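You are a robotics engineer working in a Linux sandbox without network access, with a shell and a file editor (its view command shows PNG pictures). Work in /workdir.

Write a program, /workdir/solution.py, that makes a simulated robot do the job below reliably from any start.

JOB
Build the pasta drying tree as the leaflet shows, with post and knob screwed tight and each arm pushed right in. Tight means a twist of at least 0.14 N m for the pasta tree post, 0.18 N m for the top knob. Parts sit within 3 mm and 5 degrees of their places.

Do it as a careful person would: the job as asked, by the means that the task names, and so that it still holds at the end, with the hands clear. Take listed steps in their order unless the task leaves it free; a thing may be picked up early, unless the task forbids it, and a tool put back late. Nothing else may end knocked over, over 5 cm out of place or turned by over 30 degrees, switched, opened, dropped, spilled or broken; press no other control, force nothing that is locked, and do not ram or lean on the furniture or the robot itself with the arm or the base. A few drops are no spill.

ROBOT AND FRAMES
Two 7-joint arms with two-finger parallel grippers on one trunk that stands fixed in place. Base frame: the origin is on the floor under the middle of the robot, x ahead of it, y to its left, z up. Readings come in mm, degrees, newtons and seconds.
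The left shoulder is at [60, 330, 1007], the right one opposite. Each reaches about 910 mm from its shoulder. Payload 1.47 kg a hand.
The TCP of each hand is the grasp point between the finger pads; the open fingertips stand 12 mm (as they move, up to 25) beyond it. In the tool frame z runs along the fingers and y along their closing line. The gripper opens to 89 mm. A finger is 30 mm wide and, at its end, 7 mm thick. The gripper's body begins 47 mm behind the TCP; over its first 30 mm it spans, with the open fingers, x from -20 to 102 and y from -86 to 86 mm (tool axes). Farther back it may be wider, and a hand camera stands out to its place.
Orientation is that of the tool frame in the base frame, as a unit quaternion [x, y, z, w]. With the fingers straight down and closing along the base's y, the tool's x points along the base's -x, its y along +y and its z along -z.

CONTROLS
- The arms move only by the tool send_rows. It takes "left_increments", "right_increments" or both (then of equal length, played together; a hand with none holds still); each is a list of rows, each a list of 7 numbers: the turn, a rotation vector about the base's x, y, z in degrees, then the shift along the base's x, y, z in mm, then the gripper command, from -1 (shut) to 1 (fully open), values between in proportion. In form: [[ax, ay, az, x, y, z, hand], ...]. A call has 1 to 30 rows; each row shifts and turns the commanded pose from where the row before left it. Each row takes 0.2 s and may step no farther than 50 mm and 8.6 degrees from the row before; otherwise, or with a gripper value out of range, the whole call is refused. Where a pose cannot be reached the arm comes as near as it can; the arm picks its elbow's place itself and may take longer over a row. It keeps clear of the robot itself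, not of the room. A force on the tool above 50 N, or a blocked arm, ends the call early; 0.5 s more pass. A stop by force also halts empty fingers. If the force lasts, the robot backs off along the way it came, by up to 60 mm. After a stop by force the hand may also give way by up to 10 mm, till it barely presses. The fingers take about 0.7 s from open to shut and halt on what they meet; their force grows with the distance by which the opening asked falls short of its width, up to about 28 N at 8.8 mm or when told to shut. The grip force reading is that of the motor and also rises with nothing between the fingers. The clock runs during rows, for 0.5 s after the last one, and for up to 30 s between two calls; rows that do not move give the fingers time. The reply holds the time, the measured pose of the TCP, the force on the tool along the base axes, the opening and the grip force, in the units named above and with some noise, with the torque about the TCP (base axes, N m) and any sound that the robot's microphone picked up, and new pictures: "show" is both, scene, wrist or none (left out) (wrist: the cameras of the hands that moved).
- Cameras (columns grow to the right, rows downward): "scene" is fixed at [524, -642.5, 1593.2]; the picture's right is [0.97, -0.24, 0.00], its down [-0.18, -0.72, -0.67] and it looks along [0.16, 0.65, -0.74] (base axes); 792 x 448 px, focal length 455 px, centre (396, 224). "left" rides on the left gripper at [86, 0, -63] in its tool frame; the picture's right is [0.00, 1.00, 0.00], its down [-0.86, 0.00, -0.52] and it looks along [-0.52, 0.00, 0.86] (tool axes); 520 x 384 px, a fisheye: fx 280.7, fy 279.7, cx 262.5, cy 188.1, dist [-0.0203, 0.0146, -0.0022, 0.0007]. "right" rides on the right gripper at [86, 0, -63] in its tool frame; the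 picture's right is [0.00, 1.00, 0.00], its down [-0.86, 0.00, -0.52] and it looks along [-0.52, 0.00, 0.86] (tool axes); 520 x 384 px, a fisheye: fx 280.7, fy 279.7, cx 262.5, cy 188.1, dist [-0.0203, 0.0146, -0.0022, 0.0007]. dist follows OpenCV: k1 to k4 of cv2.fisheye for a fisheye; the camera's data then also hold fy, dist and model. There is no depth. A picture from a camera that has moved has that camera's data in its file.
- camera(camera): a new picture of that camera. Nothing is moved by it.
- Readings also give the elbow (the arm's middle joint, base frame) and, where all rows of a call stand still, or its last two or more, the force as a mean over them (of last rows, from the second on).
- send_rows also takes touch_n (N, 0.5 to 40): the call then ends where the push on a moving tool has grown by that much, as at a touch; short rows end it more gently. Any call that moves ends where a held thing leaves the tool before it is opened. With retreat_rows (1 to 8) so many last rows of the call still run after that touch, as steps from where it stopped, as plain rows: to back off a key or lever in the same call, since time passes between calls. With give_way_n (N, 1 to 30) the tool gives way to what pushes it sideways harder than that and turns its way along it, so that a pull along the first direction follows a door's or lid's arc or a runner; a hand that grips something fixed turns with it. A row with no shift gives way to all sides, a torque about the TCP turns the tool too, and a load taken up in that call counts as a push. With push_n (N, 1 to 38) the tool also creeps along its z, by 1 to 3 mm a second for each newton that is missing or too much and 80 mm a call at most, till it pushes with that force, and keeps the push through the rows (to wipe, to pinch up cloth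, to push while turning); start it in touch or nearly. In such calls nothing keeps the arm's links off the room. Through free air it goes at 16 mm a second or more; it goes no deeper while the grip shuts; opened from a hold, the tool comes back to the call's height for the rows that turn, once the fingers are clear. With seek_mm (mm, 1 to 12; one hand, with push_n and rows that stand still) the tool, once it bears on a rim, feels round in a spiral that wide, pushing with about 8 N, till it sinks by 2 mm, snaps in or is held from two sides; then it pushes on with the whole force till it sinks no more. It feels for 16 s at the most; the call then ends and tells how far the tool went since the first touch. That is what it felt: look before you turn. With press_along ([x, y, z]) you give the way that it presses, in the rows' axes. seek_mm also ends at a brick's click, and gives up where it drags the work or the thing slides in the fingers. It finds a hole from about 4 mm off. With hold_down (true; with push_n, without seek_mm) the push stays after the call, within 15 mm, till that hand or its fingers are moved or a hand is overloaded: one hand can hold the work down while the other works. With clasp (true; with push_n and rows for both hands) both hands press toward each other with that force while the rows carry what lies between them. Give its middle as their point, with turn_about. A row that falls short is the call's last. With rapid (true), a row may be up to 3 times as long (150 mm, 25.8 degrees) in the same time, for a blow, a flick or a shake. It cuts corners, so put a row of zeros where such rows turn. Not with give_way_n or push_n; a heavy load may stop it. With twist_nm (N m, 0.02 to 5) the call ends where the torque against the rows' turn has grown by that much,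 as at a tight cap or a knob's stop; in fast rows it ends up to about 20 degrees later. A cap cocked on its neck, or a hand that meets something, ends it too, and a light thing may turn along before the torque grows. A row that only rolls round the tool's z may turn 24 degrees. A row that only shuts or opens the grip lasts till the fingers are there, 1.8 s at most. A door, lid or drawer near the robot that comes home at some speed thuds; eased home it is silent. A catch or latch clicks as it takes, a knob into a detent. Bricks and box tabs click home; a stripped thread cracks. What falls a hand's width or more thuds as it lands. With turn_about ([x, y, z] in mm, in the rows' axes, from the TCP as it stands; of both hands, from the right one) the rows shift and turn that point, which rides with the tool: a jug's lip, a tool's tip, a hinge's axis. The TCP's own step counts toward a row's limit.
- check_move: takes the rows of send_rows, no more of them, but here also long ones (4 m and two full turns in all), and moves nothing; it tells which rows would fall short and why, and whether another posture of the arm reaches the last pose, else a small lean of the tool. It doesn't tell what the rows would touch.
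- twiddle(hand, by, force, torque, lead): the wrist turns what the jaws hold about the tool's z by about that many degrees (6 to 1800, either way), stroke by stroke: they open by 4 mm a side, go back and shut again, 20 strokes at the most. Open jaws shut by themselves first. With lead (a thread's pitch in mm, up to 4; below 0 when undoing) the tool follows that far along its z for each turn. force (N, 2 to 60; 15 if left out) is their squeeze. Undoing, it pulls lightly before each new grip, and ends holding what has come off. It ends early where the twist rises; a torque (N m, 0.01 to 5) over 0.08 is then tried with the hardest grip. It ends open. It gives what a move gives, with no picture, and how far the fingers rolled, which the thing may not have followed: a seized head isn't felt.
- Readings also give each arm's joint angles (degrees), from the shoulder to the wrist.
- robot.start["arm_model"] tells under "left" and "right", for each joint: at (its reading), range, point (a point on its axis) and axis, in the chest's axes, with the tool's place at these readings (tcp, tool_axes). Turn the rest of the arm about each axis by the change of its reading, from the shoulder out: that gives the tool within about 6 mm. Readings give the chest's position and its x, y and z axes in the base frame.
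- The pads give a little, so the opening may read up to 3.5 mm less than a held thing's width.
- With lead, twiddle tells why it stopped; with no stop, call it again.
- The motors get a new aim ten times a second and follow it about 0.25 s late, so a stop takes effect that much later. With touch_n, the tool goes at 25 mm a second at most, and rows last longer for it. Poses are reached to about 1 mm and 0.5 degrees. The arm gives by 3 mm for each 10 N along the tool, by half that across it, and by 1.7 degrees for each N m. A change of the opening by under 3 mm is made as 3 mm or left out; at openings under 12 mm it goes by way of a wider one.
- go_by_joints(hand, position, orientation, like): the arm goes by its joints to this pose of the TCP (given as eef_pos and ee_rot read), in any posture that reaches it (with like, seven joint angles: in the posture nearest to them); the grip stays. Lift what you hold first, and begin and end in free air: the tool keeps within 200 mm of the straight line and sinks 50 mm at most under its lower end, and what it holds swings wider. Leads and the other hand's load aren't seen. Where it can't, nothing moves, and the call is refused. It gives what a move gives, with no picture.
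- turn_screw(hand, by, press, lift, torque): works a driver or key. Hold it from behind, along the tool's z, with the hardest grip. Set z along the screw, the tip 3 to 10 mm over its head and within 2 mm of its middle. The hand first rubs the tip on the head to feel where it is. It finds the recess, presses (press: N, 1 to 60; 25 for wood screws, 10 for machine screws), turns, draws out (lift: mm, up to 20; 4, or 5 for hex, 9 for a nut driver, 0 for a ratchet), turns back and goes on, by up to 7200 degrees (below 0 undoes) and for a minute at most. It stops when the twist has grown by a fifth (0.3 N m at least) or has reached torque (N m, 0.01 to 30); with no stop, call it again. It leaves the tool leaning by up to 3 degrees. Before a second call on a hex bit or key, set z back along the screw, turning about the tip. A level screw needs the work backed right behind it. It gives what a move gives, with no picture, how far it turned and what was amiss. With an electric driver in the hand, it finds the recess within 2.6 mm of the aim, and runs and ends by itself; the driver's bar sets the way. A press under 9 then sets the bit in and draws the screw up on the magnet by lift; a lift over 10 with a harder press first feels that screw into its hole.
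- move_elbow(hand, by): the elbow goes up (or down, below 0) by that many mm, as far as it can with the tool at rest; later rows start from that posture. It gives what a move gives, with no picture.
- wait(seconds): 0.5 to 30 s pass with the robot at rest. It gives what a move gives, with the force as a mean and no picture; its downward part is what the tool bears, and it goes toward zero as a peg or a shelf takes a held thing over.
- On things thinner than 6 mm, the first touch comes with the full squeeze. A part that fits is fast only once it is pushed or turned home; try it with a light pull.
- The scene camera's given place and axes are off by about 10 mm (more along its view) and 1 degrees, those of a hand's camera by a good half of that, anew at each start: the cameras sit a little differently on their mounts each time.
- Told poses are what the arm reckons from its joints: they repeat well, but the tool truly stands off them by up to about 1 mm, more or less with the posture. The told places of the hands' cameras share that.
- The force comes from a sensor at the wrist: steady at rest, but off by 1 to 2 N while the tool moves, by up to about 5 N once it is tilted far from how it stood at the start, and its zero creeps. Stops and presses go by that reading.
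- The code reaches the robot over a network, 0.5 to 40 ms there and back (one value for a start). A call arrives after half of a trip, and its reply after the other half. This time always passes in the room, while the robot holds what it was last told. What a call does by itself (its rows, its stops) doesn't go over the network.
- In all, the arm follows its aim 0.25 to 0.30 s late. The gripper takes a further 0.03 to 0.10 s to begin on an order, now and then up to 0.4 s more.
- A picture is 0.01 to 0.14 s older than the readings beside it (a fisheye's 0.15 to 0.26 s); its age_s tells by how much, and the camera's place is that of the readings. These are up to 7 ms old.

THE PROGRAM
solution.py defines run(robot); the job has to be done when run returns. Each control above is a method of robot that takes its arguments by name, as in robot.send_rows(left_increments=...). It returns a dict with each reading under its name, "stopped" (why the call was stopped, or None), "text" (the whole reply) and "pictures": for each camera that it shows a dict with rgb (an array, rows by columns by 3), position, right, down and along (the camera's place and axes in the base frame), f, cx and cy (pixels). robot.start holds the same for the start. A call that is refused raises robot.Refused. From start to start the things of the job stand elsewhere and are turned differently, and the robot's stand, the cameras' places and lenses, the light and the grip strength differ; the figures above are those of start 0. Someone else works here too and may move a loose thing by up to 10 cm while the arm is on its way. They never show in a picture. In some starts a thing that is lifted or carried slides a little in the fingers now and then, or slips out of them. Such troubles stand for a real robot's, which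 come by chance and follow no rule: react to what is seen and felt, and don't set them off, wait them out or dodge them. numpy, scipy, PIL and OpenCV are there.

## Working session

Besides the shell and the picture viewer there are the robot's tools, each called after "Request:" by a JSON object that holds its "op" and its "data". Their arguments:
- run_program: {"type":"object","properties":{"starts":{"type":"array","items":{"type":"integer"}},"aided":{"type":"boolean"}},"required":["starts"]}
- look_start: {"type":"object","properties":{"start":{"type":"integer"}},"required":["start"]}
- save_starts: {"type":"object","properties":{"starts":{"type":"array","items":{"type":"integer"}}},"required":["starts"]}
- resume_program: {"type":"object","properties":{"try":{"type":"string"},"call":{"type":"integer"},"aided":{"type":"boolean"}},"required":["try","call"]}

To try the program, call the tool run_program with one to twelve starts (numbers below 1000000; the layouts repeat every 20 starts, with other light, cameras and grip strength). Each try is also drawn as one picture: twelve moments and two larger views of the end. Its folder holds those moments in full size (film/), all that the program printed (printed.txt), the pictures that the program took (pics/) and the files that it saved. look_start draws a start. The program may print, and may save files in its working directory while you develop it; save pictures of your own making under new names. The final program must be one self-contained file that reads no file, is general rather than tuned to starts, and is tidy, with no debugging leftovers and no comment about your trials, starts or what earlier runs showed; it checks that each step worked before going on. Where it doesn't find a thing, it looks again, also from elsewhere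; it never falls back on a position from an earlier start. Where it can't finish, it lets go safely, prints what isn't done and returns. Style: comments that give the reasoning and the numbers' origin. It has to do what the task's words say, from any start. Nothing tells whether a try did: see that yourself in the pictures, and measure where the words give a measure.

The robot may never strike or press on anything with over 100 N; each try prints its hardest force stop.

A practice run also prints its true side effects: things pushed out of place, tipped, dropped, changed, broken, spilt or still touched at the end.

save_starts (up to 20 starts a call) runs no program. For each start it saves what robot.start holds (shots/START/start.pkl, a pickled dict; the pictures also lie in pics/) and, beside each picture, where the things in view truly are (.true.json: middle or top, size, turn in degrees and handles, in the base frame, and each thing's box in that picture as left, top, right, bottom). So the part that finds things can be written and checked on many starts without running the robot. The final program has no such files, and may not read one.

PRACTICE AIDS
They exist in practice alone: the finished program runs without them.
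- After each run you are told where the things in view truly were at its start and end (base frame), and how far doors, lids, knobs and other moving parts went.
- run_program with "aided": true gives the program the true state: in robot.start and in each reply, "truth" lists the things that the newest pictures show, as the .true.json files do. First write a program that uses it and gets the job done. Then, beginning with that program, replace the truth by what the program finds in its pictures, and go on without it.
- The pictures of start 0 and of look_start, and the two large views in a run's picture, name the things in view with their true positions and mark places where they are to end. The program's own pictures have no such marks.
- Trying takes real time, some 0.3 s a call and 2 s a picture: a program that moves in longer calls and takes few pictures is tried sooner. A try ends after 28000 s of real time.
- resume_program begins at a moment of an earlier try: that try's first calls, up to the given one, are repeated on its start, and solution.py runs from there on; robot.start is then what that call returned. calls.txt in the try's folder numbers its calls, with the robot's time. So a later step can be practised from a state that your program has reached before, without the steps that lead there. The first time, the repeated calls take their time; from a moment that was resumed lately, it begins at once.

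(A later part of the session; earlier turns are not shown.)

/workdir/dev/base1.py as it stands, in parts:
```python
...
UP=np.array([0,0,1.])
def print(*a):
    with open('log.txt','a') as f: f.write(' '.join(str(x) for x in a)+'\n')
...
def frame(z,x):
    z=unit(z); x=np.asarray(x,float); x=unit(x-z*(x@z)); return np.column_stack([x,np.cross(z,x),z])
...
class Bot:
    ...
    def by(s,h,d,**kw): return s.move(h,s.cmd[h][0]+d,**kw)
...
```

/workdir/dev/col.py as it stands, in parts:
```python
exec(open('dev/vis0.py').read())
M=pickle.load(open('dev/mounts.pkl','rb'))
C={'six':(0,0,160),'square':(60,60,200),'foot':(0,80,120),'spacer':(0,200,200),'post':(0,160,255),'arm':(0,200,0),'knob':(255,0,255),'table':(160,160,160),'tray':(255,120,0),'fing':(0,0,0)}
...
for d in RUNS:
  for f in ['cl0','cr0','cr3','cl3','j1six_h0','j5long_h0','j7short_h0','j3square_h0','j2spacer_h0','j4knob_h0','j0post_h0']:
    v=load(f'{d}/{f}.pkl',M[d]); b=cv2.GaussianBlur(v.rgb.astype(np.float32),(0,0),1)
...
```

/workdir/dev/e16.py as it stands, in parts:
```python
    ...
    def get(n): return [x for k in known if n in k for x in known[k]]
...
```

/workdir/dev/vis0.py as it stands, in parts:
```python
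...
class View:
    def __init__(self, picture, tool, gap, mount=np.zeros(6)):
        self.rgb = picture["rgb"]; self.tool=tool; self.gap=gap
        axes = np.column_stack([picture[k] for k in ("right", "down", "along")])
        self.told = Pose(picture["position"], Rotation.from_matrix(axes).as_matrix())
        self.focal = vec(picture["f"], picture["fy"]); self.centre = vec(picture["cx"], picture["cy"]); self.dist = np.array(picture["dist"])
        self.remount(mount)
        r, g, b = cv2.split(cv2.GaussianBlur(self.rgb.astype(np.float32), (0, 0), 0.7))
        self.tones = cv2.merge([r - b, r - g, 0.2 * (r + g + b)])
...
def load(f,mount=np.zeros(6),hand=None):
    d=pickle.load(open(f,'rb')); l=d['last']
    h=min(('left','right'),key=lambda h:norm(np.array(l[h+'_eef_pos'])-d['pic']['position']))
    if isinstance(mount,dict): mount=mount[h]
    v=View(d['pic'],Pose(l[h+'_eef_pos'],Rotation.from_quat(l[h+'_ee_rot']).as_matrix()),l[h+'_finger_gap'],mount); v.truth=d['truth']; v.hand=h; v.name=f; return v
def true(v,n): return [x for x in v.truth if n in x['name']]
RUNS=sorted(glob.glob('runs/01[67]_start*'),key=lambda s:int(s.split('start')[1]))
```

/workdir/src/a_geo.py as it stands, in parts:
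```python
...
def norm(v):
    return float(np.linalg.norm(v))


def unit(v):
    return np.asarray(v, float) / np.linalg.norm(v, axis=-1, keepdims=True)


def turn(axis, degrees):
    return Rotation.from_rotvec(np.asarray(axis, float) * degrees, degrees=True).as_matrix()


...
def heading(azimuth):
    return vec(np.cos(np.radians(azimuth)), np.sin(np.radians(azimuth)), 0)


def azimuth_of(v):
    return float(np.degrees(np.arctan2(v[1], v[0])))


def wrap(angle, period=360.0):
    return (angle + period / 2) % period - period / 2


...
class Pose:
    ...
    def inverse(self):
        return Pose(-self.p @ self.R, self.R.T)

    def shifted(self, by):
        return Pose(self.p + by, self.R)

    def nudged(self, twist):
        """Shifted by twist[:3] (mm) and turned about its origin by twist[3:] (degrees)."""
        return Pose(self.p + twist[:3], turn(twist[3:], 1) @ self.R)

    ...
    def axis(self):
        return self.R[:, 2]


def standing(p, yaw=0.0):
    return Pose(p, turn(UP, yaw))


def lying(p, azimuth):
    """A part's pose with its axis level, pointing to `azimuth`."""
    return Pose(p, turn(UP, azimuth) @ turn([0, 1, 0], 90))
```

View /workdir/v/a.png

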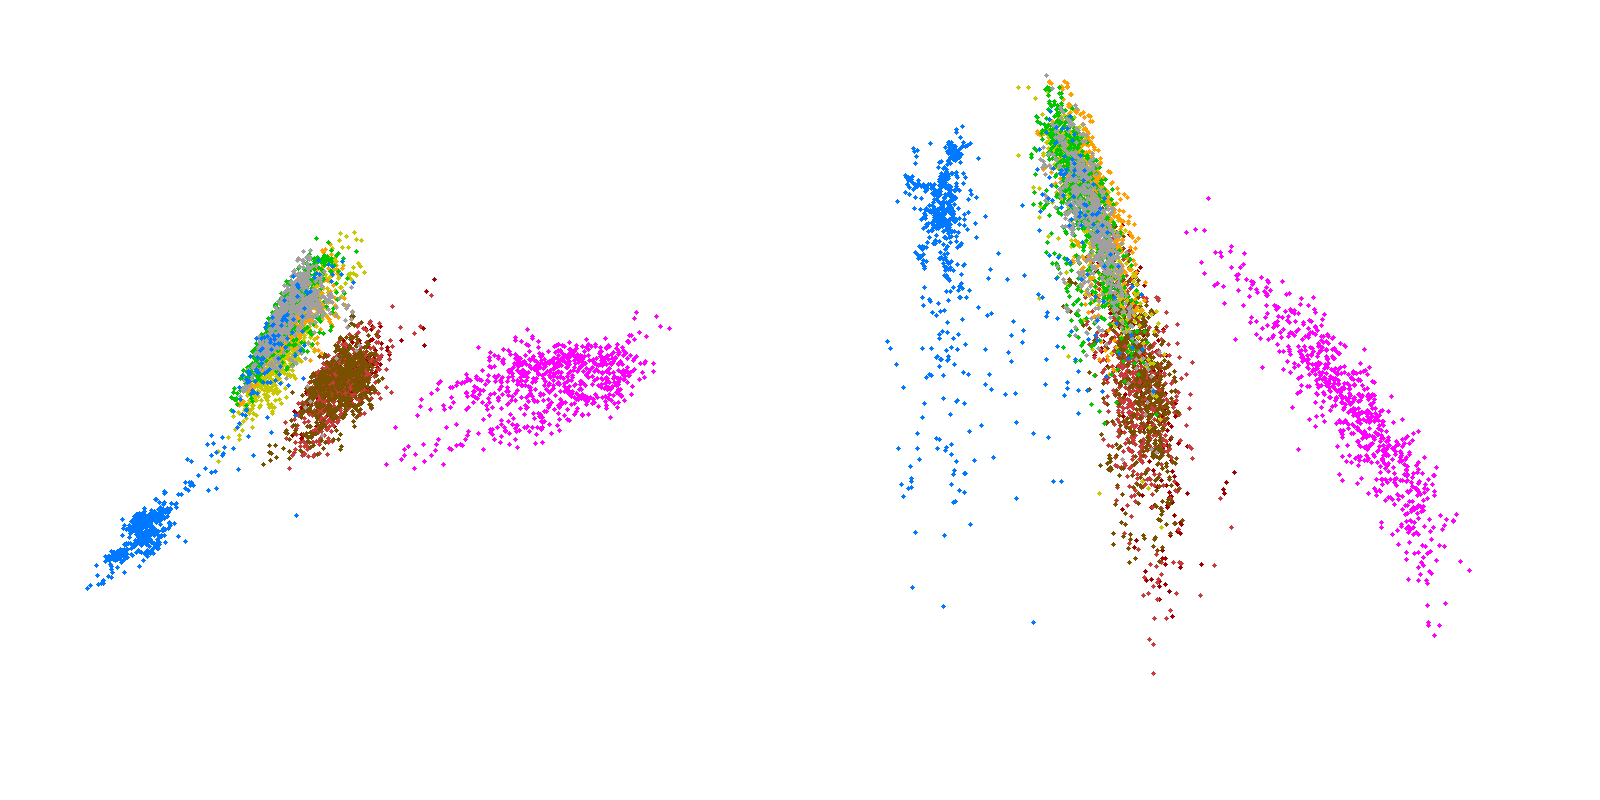

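```bash
cd /workdir; cat > src/b_parts.py <<'E'

# ---------------------------------------------------------------- the parts
# Sizes (mm) were measured on the parts. A part is a few convex solids, each given by its corners,
# about its own z axis, and marks: rims and creases with the normals of the faces they lie on.

def ring(radius, z, n=48, phase=0.0):
    a = np.radians(phase + np.arange(n) * 360 / n)
    return np.column_stack([radius * np.cos(a), radius * np.sin(a), np.full(n, float(z))])


def lathe(*profile, n=32):
    return np.vstack([ring(radius, z, n) for radius, z in profile])


def box(xs, ys, zs):
    return np.array([(x, y, z) for x in xs for y in ys for z in zs], float)


def rim(points, *normals):
    return np.vstack([points, points[:1]]), np.array(normals)


class Part:
    def __init__(self, name, colour, width, solids, marks=(), sides=0):
        self.name, self.colour, self.width = name, colour, width
        self.solids, self.marks, self.sides = solids, list(marks), sides
        heights = np.vstack(solids)[:, 2]
        self.low, self.high = heights.min(), heights.max()
        self.length = self.high - self.low


def hub(name, sides, width):
    """A prism 26 high with a bore of 17 and a hole of 10.5 in each side; x goes through a hole."""
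    radius = width / 2 / np.cos(np.pi / sides)
    top, bottom = (ring(radius, z, sides, -180 / sides) for z in (13, -13))
    marks = [rim(ring(8.5, 13), UP), rim(ring(8.5, -13), -UP)]
    for i in range(sides):
        face, before = heading(i * 360 / sides), heading((i - 1) * 360 / sides)
        marks += [rim(lying(face * width / 2, i * 360 / sides)(ring(5.25, 0, 24)), face),
                  (top[[i, (i + 1) % sides]], np.array([face, UP])),
                  (np.array([top[i], bottom[i]]), np.array([face, before]))]
    return Part(name, "dark", width, [np.vstack([top, bottom])], marks, sides)


def arm(name, length):
    return Part(name, "pale", 10, [lathe((5, -length / 2), (5, length / 2), n=24)])


FOOT = Part("foot", "dark", 200, [lathe((100, 0), (100, 23), (95, 28), n=96)])
POST = Part("post", "pale", 26, [lathe((13, -130), (13, 20)), lathe((8, 20), (8, 114), (6, 117))])
HEX = hub("six-sided hub", 6, 56)
SQUARE = hub("square hub", 4, 54)
SPACER = Part("spacer", "pale", 27, [lathe((13.5, -22.5), (13.5, 22.5))],
              [rim(ring(r, 22.5 * end), UP * end) for r in (8.5, 13.5) for end in (1, -1)])
KNOB = Part("knob", "red", 33, [lathe((12, -17), (16, -9), (17, 0), (15, 9), (9, 15), (3, 17))])
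LONG = arm("long arm", 190)
SHORT = arm("short arm", 135)

TABLE_Z, TRAY_Z = 740.0, 744.0
# Heights of the parts' origins in the finished tree: the foot is 28 thick, the post's shoulder
# is 150 above it, and the hubs (26), the spacer (45) and the knob (34) are stacked on that.
TREE_Z = {FOOT: TABLE_Z, POST: 898.0, HEX: 931.0, SPACER: 966.5, SQUARE: 1002.0, KNOB: 1032.0}


def finger_tip(gap):
    """How far the fingertips stand beyond the TCP: they swing on links 57 long."""
    return np.sqrt(57 ** 2 - (gap / 2 - 8) ** 2) - 32


def gripper_boxes(gap):
    """Pad, knuckle and links of the finger on the +y side, as (xs, ys, zs) in the tool frame."""
    y, z = gap / 2, finger_tip(gap)
    return [((-15, 15), (y, y + 8), (z - 52, z)),
            ((-11, 11), (y, y + 15), (z - 60, z - 18)),
            ((-19, 19), (min(y, 15), y + 22), (z - 85, z - 46)),
            ((-15, 15), (y, y + 50), (z - 90, z - 56))]

E
cat > src/c_view.py <<'E'

# ---------------------------------------------------------------- pictures

class View:
    """One picture of a hand camera. `mount` corrects the camera's told place (mm, degrees)."""

    def __init__(self, picture, tool, gap, mount):
        axes = np.column_stack([picture[key] for key in ("right", "down", "along")])
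        self.told = Pose(picture["position"], Rotation.from_matrix(axes).as_matrix())
        self.focal = vec(picture["f"], picture["fy"])
        self.centre = vec(picture["cx"], picture["cy"])
        self.dist = np.array(picture["dist"])
        self.tool, self.gap = tool, gap
        self.remount(mount)
        self.show(picture["rgb"])

    def remount(self, mount):
        self.eye = self.told * Pose(mount[:3], turn(mount[3:], 1))

    def show(self, rgb):
        self.rgb = rgb
        self.size = vec(rgb.shape[1], rgb.shape[0])
        r, g, b = cv2.split(cv2.GaussianBlur(rgb.astype(np.float32), (0, 0), 0.7))
        # Colour counts more than brightness in an edge, so shadows' borders are weak.
        self.tones = cv2.merge([r - b, r - g, 0.2 * (r + g + b)])
        # Log ratios don't change with the light's strength. Warmth: trays -0.2, fingers 0.1,
        # woods over 0.4. Redness: pale wood -0.08, dark wood 0.16, the knob over 0.45.
        red, yellow = np.log((r + 8) / (g + 8)), np.log((g + 8) / (b + 8))
        warm = np.clip((red + yellow - 0.15) / 0.2, 0, 1)
        redness = red - 0.65 * yellow
        dark, bright = np.clip(redness / 0.1, 0, 1), np.clip((redness - 0.28) / 0.14, 0, 1)
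        self.colours = {"pale": warm * (1 - dark), "dark": warm * (dark - bright), "red": bright}

    def bend(self, angle):
        return angle * (1 + np.polyval([*self.dist[::-1], 0], angle ** 2))

    def project(self, points):
        q = (points - self.eye.p) @ self.eye.R
        r = np.hypot(q[..., 0], q[..., 1]) + 1e-9
        scale = self.bend(np.arctan2(r, q[..., 2])) / r
        return q[..., :2] * scale[..., None] * self.focal + self.centre

    @staticmethod
    def sample(image, pixels, outside=0.0):
        grid = np.float32(pixels).reshape(-1, pixels.shape[-2], 2)
        values = cv2.remap(image, grid, None, cv2.INTER_LINEAR, borderValue=outside)
        return values.reshape(pixels.shape[:-1] + image.shape[2:])

    def spread(self, line, step):
        """Points about `step` pixels apart along a polyline, with its direction there."""
        lengths = np.linalg.norm(np.diff(self.project(line), axis=0), axis=1) + 1e-9
        ends = np.cumsum(lengths)
        at = np.arange(min(step, ends[-1]) / 2, ends[-1], step)
        i = np.searchsorted(ends, at)
        side = line[i + 1] - line[i]
        return line[i + 1] - side * ((ends[i] - at) / lengths[i])[:, None], unit(side)

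    def silhouette(self, corners, step):
        """The outline of a convex solid: the hull of its corners as seen from the camera."""
        rays = unit(corners - self.eye.p)
        ahead = unit(rays.mean(0))
        across = unit(np.cross(self.eye.R[:, 1], ahead))
        flat = rays @ np.column_stack([across, np.cross(ahead, across)])
        flat *= 1000 / np.maximum(rays @ ahead, 0.02)[:, None]
        hull = cv2.convexHull(np.float32(flat), returnPoints=False)[:, 0]
        return self.spread(corners[np.append(hull, hull[0])], step)

    def cover(self, solids, margin=0):
        """The mask of the pixels that these solids fill."""
        mask = np.zeros(self.rgb.shape[:2], np.uint8)
        for corners in solids:
            outline = self.project(self.silhouette(corners, 3)[0])
            cv2.fillPoly(mask, [np.int32(np.round(outline))], 1)
        return cv2.dilate(mask, np.ones((2 * margin + 1,) * 2, np.uint8))

    def blind(self, things=(), margin=3):
        """The mask of what the hand, the lens's rim and `things` (part, pose) hide."""
        solids = [self.tool(box(*b) * [1, side, 1])
                  for b in gripper_boxes(self.gap) for side in (1, -1)]
        solids += [pose(solid) for part, pose in things for solid in part.solids]
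        mask = self.cover(solids, margin)
        rows, columns = np.indices(mask.shape)
        mask[np.hypot(columns - self.centre[0], rows - self.centre[1]) > 285] = 1
        mask[:3] = mask[-22:] = mask[:, :3] = mask[:, -3:] = 1   # the palm may show at the bottom
        return mask.astype(np.float32)

    def contour(self, part, pose, hidden, step=2.0):
        """Points of the part's outline and marks that can be seen, with their directions."""
        solids = [pose(solid) for solid in part.solids]
        pieces = []
        for i, solid in enumerate(solids):
            points, ways = self.silhouette(solid, step)
            if len(solids) > 1:
                others = np.float32(self.cover(solids[:i] + solids[i + 1:], 1))
                free = self.sample(others, self.project(points)) < 0.5
                points, ways = points[free], ways[free]
            pieces.append((points, ways))
        for line, normals in part.marks:
            line = pose(line)
            if np.all(normals @ pose.R.T @ unit(self.eye.p - line.mean(0)) > 0.25):
                pieces.append(self.spread(line, step))
        points, ways = (np.vstack(arrays) for arrays in zip(*pieces))
        seen = self.sample(hidden, self.project(points), 1.0) < 0.1
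        return points[seen], ways[seen]

    def edges(self, points, ways, reach):
        """The strongest edge near each point, across its line: pixel, normal and strength."""
        pixels = self.project(points)
        normals = unit(self.project(points + 0.1 * ways) - pixels + 1e-12)[:, ::-1] * [1, -1]
        steps = np.arange(-reach - 1.5, reach + 1.6, 0.5)
        profile = self.sample(self.tones, pixels[:, None] + steps[:, None] * normals[:, None])
        slope = np.linalg.norm(profile[:, 3:] - profile[:, :-3], axis=2)
        steps = steps[:-3] + 0.75
        peaks = slope[:, 1:-1] * (slope[:, 1:-1] >= slope[:, :-2]) * (slope[:, 1:-1] > slope[:, 2:])
        k = np.argmax(peaks / (1 + (steps[1:-1] / reach) ** 2), axis=1)
        n = np.arange(len(points))
        a, b, c = slope[n, k], slope[n, k + 1], slope[n, k + 2]
        offset = steps[k + 1] + 0.25 * np.clip((a - c) / np.minimum(a - 2 * b + c, -1e-6), -1, 1)
        return pixels + offset[:, None] * normals, normals, peaks[n, k]


# ---------------------------------------------------------------- fitting shapes to edges

# Twists (shift, turn) that a fit may use; their size is about what the start may be off by.
SLIDE = [vec(5, 0, 0, 0, 0, 0), vec(0, 5, 0, 0, 0, 0)]
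RISE = [vec(0, 0, 3, 0, 0, 0)]
SPIN = [vec(0, 0, 0, 0, 0, 5)]
WEAK_EDGE = 7.0     # the grain of the picture makes slopes of up to about 5


def robust_step(residuals, count, weights, scale):
    """One linearised least-squares step that discounts residuals well over `scale` pixels."""
    r = residuals(np.zeros(count))
    J = np.column_stack([(residuals(e * 0.01) - r) / 0.01 for e in np.eye(count)])
    x = np.zeros(count)
    for _ in range(10):
        w = weights / (1 + ((r + J @ x) / scale) ** 2) ** 2
        x = -np.linalg.solve(J.T @ (J * w[:, None]) + 0.5 * np.eye(count), J.T @ (w * r))
    return x


def narrowing(reach):
    return [r for r in (16, 11, 7, 5, 3) if r <= reach] + [2, 2]


def fit(view, part, pose, freedom, reach=7, hidden=None):
    """Moves the part by the `freedom` twists till its contour lies on the picture's edges.
    Returns the pose and the share of the visible contour that found an edge."""
    hidden = view.blind() if hidden is None else hidden
    freedom = np.array(freedom)
    for r in narrowing(reach):
        points, ways = view.contour(part, pose, hidden)
        if len(points) < 20:
            return pose, 0.0
        pixels, normals, strength = view.edges(points, ways, r)
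        local = pose.inverse()(points)

        def residuals(x):
            return np.sum((view.project(pose.nudged(x @ freedom)(local)) - pixels) * normals, 1)

        x = robust_step(residuals, len(freedom), np.clip(strength / 20, 0, 1), 0.45 * r)
        share = np.mean((np.abs(residuals(x)) < 0.9) & (strength > WEAK_EDGE))
        pose = pose.nudged(x @ freedom)
    return pose, float(share)


def colour_share(view, part, pose, hidden):
    """How much of the part's place has the part's colour; 0 if little of it is in view."""
    solids = [pose(solid) for solid in part.solids]
    outline = np.vstack([view.silhouette(solid, 3)[0] for solid in solids])
    place = (view.cover(solids) > 0) & (hidden < 0.5)
    if np.mean(view.sample(hidden, view.project(outline), 1.0) < 0.5) < 0.3 or not place.any():
        return 0.0
    return float(view.colours[part.colour][place].mean())


# ---------------------------------------------------------------- finding loose parts

def resting_poses(part):
    """The ways a part may rest on a tray, as (poses at the origin, one for each yaw to try)."""
    def upright(step, period):
        return [standing([0, 0, TRAY_Z - part.low], a) for a in np.arange(0, period, step)]

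    def on_side(step, period, z):
        return [lying([0, 0, z], a) for a in np.arange(0, period, step)]

    if part is FOOT:
        return [[standing([0, 0, TABLE_Z])]]
    if part is POST:            # the racks hold its axis 22 above the tray, an arm's 17
        return [on_side(3, 360, TRAY_Z + 22)]
    if part in (LONG, SHORT):
        return [on_side(3, 180, TRAY_Z + 17)]
    if part.sides:
        return [upright(10, 360 / part.sides)]
    return [upright(1, 1), on_side(20, 180 if part is SPACER else 360, TRAY_Z + part.width / 2)]


def footprint_kernel(part, pose, cell):
    """Weights that give the colour within the part's footprint less that in a band round it."""
    half = int(np.abs(pose(np.vstack(part.solids))[:, :2]).max() / cell) + 5
    fine = np.zeros((4 * (2 * half + 1),) * 2, np.uint8)
    for solid in part.solids:
        corners = np.int32(np.round((pose(solid)[:, :2] / cell + half) * 4 + 1.5))
        cv2.fillConvexPoly(fine, cv2.convexHull(corners), 1)
    away = cv2.distanceTransform(1 - fine, cv2.DIST_L2, 3) * cell / 4
    inside, band = (cv2.resize(np.float32(m), None, fx=0.25, fy=0.25, interpolation=cv2.INTER_AREA)
                    for m in (fine, (away > 2) & (away < 8)))
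    return inside / inside.sum() - band / band.sum()


def guesses(view, part, poses, hidden, count, cell=2.0):
    """The `count` places where the picture, seen from above, best shows the part's footprint."""
    xs, ys = np.arange(440, 1000, cell), view.eye.p[1] + np.arange(-420, 420, cell)
    level = poses[0](vec(0, 0, part.high if part.colour == "dark" else 0))[2]
    pixels = view.project(np.stack([*np.meshgrid(xs, ys), np.full((len(ys), len(xs)), level)], -1))
    plan = view.sample((view.colours[part.colour] - 0.3) * (1 - hidden), pixels)
    best, which = np.full(plan.shape, -1, np.float32), np.zeros(plan.shape, int)
    for i, pose in enumerate(poses):
        score = cv2.filter2D(plan, -1, footprint_kernel(part, pose, cell))
        which[score > best] = i
        best = np.maximum(best, score)
    found = []
    while len(found) < count and best.max() > 0.25:
        row, column = np.unravel_index(np.argmax(best), best.shape)
        pose = poses[which[row, column]].shifted(vec(xs[column], ys[row], 0))
        found.append(pose)
        for solid in part.solids:
            corners = np.int32((pose(solid)[:, :2] - [xs[0], ys[0]]) / cell)
            cv2.fillConvexPoly(best, cv2.convexHull(corners), -1)
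            cv2.polylines(best, [cv2.convexHull(corners)], True, -1, 5)
    return found


def refit(view, part, pose, reach=7, hidden=None):
    """Fits a resting part near `pose`. Returns the pose and a score, 0 if it isn't there."""
    hidden = view.blind() if hidden is None else hidden
    round_part = not part.sides and pose.axis[2] > 0.9
    pose, share = fit(view, part, pose, SLIDE + ([] if round_part else SPIN), reach, hidden)
    colour = colour_share(view, part, pose, hidden)
    return pose, share if share > 0.55 and colour > 0.55 else 0.0


def find(view, part, count=1):
    """Up to `count` such parts in the picture, the clearest first."""
    hidden = view.blind()
    fits = [refit(view, part, guess, 7, hidden) for poses in resting_poses(part)
            for guess in guesses(view, part, poses, hidden, count + 2)]
    found = []
    for pose, score in sorted(fits, key=lambda f: -f[1]):
        if score and all(norm(pose.p - other.p) > 0.8 * part.width for other in found):
            found.append(pose)
    return found[:count]

E
cat > dev/vlib.py <<'E'
import pickle,glob,sys,time
for _f in ('a_geo','b_parts','c_view'): exec(open('/workdir/src/%s.py'%_f).read())
np.set_printoptions(precision=2,suppress=True,linewidth=200)
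def load(f,mount=np.zeros(6)):
    d=pickle.load(open(f,'rb')); l=d['last']
    h=min(('left','right'),key=lambda h:norm(np.array(l[h+'_eef_pos'])-d['pic']['position']))
    if isinstance(mount,dict): mount=mount[h]
    v=View(d['pic'],Pose(l[h+'_eef_pos'],Rotation.from_quat(l[h+'_ee_rot']).as_matrix()),l[h+'_finger_gap'],mount); v.truth=d['truth']; v.hand=h; v.name=f; return v
def true(v,n): return [x for x in v.truth if n in x['name']]
RUNS=sorted(glob.glob('runs/01[67]_start*'),key=lambda s:int(s.split('start')[1]))
MOUNTS=pickle.load(open('dev/mounts.pkl','rb'))
KEY={FOOT:'foot',POST:'post',HEX:'six',SQUARE:'square',SPACER:'spacer',KNOB:'knob',LONG:'long',SHORT:'short'}
def draw(v,things,sc=2,hidden=None,text=''):
    hidden=v.blind() if hidden is None else hidden
    im=cv2.resize(v.rgb[...,::-1],None,fx=sc,fy=sc,interpolation=cv2.INTER_CUBIC)
    cs,_=cv2.findContours(cv2.resize(np.uint8(hidden),None,fx=sc,fy=sc),cv2.RETR_LIST,cv2.CHAIN_APPROX_NONE); cv2.drawContours(im,cs,-1,(255,0,255),1)
    for part,pose in things:
        P,W=v.contour(part,pose,hidden)
        if len(P)==0: continue
        px,n,s=v.edges(P,W,2); q=v.project(P); ok=(np.linalg.norm(px-q,axis=1)<0.9)&(s>WEAK_EDGE)
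        for p,o in zip(q,ok): cv2.circle(im,tuple(np.int32(np.round((p+.5)*sc-.5))),1 if sc>2 else 0,(0,255,0) if o else (0,0,255),-1)
    cv2.putText(im,v.name[5:-4]+' '+text,(4,16),0,0.55,(0,255,255),1)
    return im
def sheet(ims,cols,out='v/a.png'):
    h,w=ims[0].shape[:2]; M=np.zeros((h*-(-len(ims)//cols),w*cols,3),np.uint8)
    for k,i in enumerate(ims): M[k//cols*h:k//cols*h+h,k%cols*w:k%cols*w+w]=i
    cv2.imwrite(out,M)
E
cat > dev/t1.py <<'E'
exec(open('dev/vlib.py').read())
E={}
for d in RUNS:
    for f,parts in (('cl0',[(FOOT,1),(POST,1),(LONG,6)]),('cr0',[(HEX,1),(SQUARE,1),(SPACER,1),(KNOB,1),(SHORT,4)])):
        v=load(f'{d}/{f}.pkl',MOUNTS[d]); t=time.time()
        for part,n in parts:
            F=find(v,part,n); T=true(v,KEY[part])
            if len(F)!=n: print(d,f,part.name,'found',len(F),'of',len(T))
            for p in F:
                x=min(T,key=lambda x:norm(p.p-x['centre'])); e=(p.p-x['centre'])[:2]
                s=refit(v,part,p,2)[1]
                yaw=p.yaw if p.axis[2]>.9 else azimuth_of(p.axis)
                ey=wrap(yaw-x['yaw'],{HEX:30,SQUARE:90}.get(part,90)) if part not in(FOOT,SPACER,KNOB) else 0
                E.setdefault(part.name,[]).append([*e,ey,s])
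                if norm(e)>3 or abs(ey)>2 or (part in(SPACER,KNOB) and p.axis[2]<.9): print(d,f,part.name,e,ey,s,p.axis)
    print('time',time.time()-t) if d==RUNS[0] else 0
for k,a in E.items(): a=np.array(a); print(k,len(a),a.mean(0),a.std(0),a[:,3].min())
E
python dev/t1.py
```

```text
time 0.7516880035400391
runs/016_start4 cl0 post [-178.01 -506.73] 0.9724222981069488 0.5952380952380952 [-0.03  1.    0.  ]
runs/016_start4 cl0 long arm found 5 of 6
runs/017_start8 cl0 long arm [16.64  1.17] 0.36549245026114363 0.9098360655737705 [1.   0.06 0.  ]
runs/017_start11 cr0 spacer [-285.89 -172.69] 0 0.6666666666666666 [0.02 1.   0.  ]
runs/017_start12 cr0 spacer [-94.53 436.44] 0 0.8157894736842105 [1.   0.01 0.  ]
runs/017_start14 cl0 long arm [-3.3  -0.71] 0.10973211451326392 0.984375 [1.   0.02 0.  ]
runs/017_start14 cl0 long arm [-3.71 -0.83] -0.04005144252445092 0.976 [1.   0.02 0.  ]
runs/017_start14 cl0 long arm [-3.2  -0.23] 0.25973002951465674 0.9705882352941176 [1.   0.02 0.  ]
foot 18 [ 0.39 -0.27  0.    0.98] [0.74 0.84 0.   0.02] 0.9298245614035088
post 18 [ -9.98 -27.87   0.19   0.94] [ 40.76 116.14   0.37   0.08] 0.5952380952380952
long arm 107 [0.08 0.52 0.1  1.  ] [1.93 0.99 0.27 0.01] 0.9098360655737705
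six-sided hub 18 [ 0.33  0.42 -0.02  0.97] [0.45 0.55 0.48 0.03] 0.8823529411764706
square hub 18 [ 0.76  0.18 -0.13  0.98] [0.52 0.51 0.34 0.03] 0.9052631578947369
spacer 18 [-20.32  14.61   0.     0.92] [ 68.01 109.66   0.     0.09] 0.6666666666666666
knob 18 [ 1.94 -0.48  0.    1.  ] [0.51 0.6  0.   0.  ] 1.0
short arm 72 [ 0.8  -0.26 -0.05  1.  ] [0.67 0.76 0.32 0.  ] 0.989247311827957
```

```bash
cd /workdir; cat > dev/t2.py <<'E'
exec(open('dev/vlib.py').read())
ims=[]
for s,f in (('016_start4','cl0'),('017_start8','cl0'),('017_start11','cr0'),('017_start12','cr0'),('017_start8','j7short_h0'),('017_start9','j4knob_l')):
    d='runs/'+s; v=load(f'{d}/{f}.pkl',MOUNTS[d])
    parts=[(FOOT,1),(POST,1),(LONG,6)] if f[1]=='l' else [(HEX,1),(SQUARE,1),(SPACER,1),(KNOB,1),(SHORT,4)]
    ims.append(draw(v,[(part,p) for part,n in parts for p in find(v,part,n)],1.5))
sheet(ims,2)
E
python dev/t2.py
```

```text
(no output)
```

View /workdir/v/a.png

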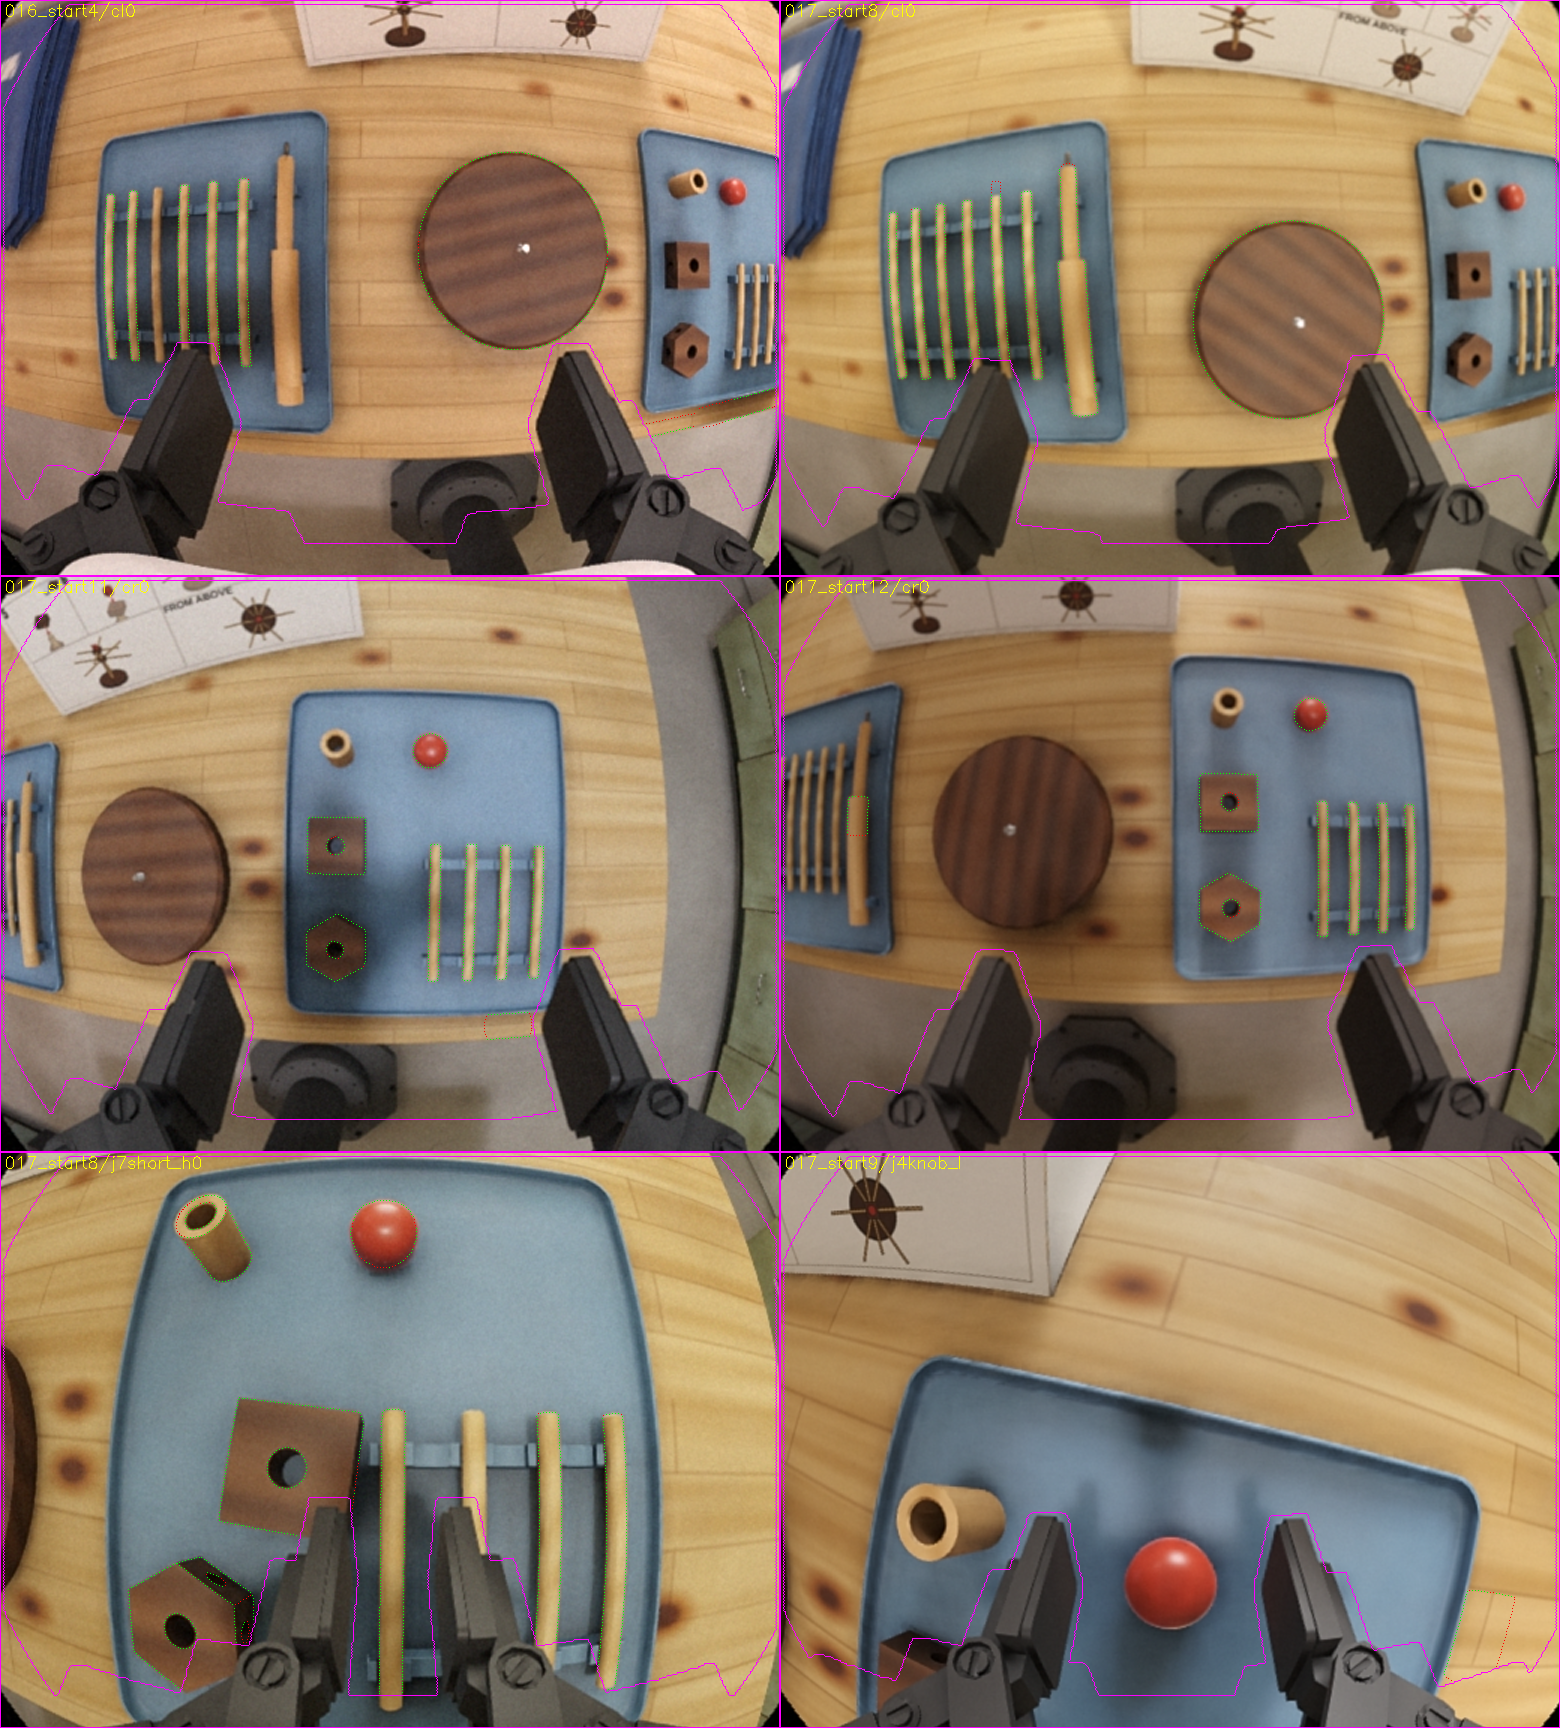

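```bash
cd /workdir; cat > dev/dims.py <<'E'
exec(open('dev/vlib.py').read())
from scipy.optimize import least_squares
def study(key,make,d0,files,posef,free3=False,sd=1):
    items=[]
    for d in RUNS:
        for f in files:
            try: v=load(f'{d}/{f}.pkl',MOUNTS[d])
            except FileNotFoundError: continue
            T=true(v,key)
            if not T: continue
            x=min(T,key=lambda x:norm(v.tool.p-x['centre']))
            if x['tilt']>30 and key!='post': continue
            h=v.blind(); items.append([v,posef(x),h])
    dd=np.array(d0,float)
    for it in range(7):
        part=make(dd); A=[];b=[];sh=[]
        for item in items:
            v,pose,h=item
            fr=SLIDE+(SPIN if key not in('knob','spacer') else [])
            pose,s=fit(v,part,pose,fr,5 if it<2 else 2,h); item[1]=pose; sh.append(s)
            if s<0.4: continue
            P,W=v.contour(part,pose,h); px,n,st=v.edges(P,W,3 if it<3 else 2)
            r=((v.project(P)-px)*n).sum(1); w=np.clip(st/20,0,1)/(1+(r/(1.5 if it<3 else .7))**2)
            loc=pose.inverse()(P)
            Jp=np.column_stack([((v.project(pose.nudged(f*.01)(loc))-v.project(P))*n).sum(1)/.01 for f in fr])
            Jd=[]
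            q=v.project(P)
            for k in range(len(dd)):
                e=dd.copy(); e[k]+=0.2; P2,_=v.contour(make(e),pose,np.zeros_like(h),0.5); q2=v.project(P2)
                j=np.argmin(((q[:,None]-q2)**2).sum(2),1); Jd.append(((q2[j]-q)*n).sum(1)/.2)
            Jd=np.array(Jd).T*w[:,None]; Jp=Jp*w[:,None]; Pm=lambda y:y-Jp@np.linalg.lstsq(Jp,y,rcond=None)[0]
            A.append(Pm(Jd)); b.append(Pm(r*w))
        A=np.vstack(A); b=np.concatenate(b); dd-=np.linalg.solve(A.T@A+20*np.eye(len(dd)),A.T@b)
    print(key,dd,'share',np.percentile(sh,[5,50]),'rms',b.std(),flush=True)
    return make(dd),items
up=lambda z:(lambda x:standing([*x['centre'][:2],z],x['yaw']))
w=sys.argv[1]
if w=='knob':
    H=[-17,-12,-6,0,6,11,14.5]
    part,items=study('knob',lambda d:Part('k','red',33,[lathe(*zip(d[:7],H),(4,d[7]))]),[13,15,17,17,16,13,9,17],['cr1','cr4','j7short_h0','j2spacer_h0','j2spacer_g','j4knob_h0','j3square_h0','j1six_h0'],up(761))
if w=='spacer':
    part,items=study('spacer',lambda d:Part('s','pale',27,[lathe((d[0],-22.5),(d[0],d[2]))],[rim(ring(r,d[2]),UP) for r in d[:2]]),[13.5,8.5,22.5],['cr1','cr4','j7short_h0','j2spacer_h0','j4knob_h0','j3square_h0','j1six_h0'],up(766.5))
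if w=='post':
    part,items=study('post',lambda d:Part('p','pale',26,[lathe((d[0],-130),(d[0],d[1])),lathe((d[2],d[1]),(d[2],d[3]),(d[4],d[5])),lathe((d[6],d[5]),(d[6],d[7]))]),[13,20,8,114,6,117,3,130],['cl1','cl3','cl5','j5long_h0','j6long_h0'],lambda x:lying([*x['centre'][:2],766],x['yaw']+90))
if w=='long':
    part,items=study('long',lambda d:Part('p','pale',10,[lathe((d[0],-95),(d[0],d[1]))]),[5,95],['j5long_h0','j6long_h0'],lambda x:lying([*x['centre'][:2],761],x['yaw']))
    part,items=study('short',lambda d:Part('p','pale',10,[lathe((d[0],-67.5),(d[0],d[1]))]),[5,67.5],['j7short_h0','j8short_h0','j8short_l'],lambda x:lying([*x['centre'][:2],761],x['yaw']))
idx=np.random.default_rng(0).permutation(len(items))[:12]; ims=[]
for i in idx:
    v,pose,h=items[i]; im=draw(v,[(part,pose)],4); c=np.int32(v.project(pose(vec(0,0,110 if w=='post' else 0)))*4); im=cv2.copyMakeBorder(im,200,200,200,200,0); c=np.clip(c,0,[2080,1536]); ims.append(im[c[1]:c[1]+400,c[0]:c[0]+400])
sheet(ims,4,'v/%s.png'%w)
E
(python dev/dims.py knob; python dev/dims.py long) & (python dev/dims.py spacer; python dev/dims.py post); wait
```

```text
knob [13.96 15.89 16.7  17.3  16.98 14.53  9.4  17.11] share [0.76 0.99] rms 0.20847662594694133
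spacer [14.22  8.34 21.81] share [0.91 0.98] rms 0.19002627139938932
long [ 5.12 95.77] share [1. 1.] rms 0.13658029939524047
short [ 5.07 66.86] share [0.99 0.99] rms 0.13541831845414978
post [ 13.19  20.82   8.11 112.26   5.65 115.64   2.67 130.25] share [0.97 1.  ] rms 0.1507958433171918
```

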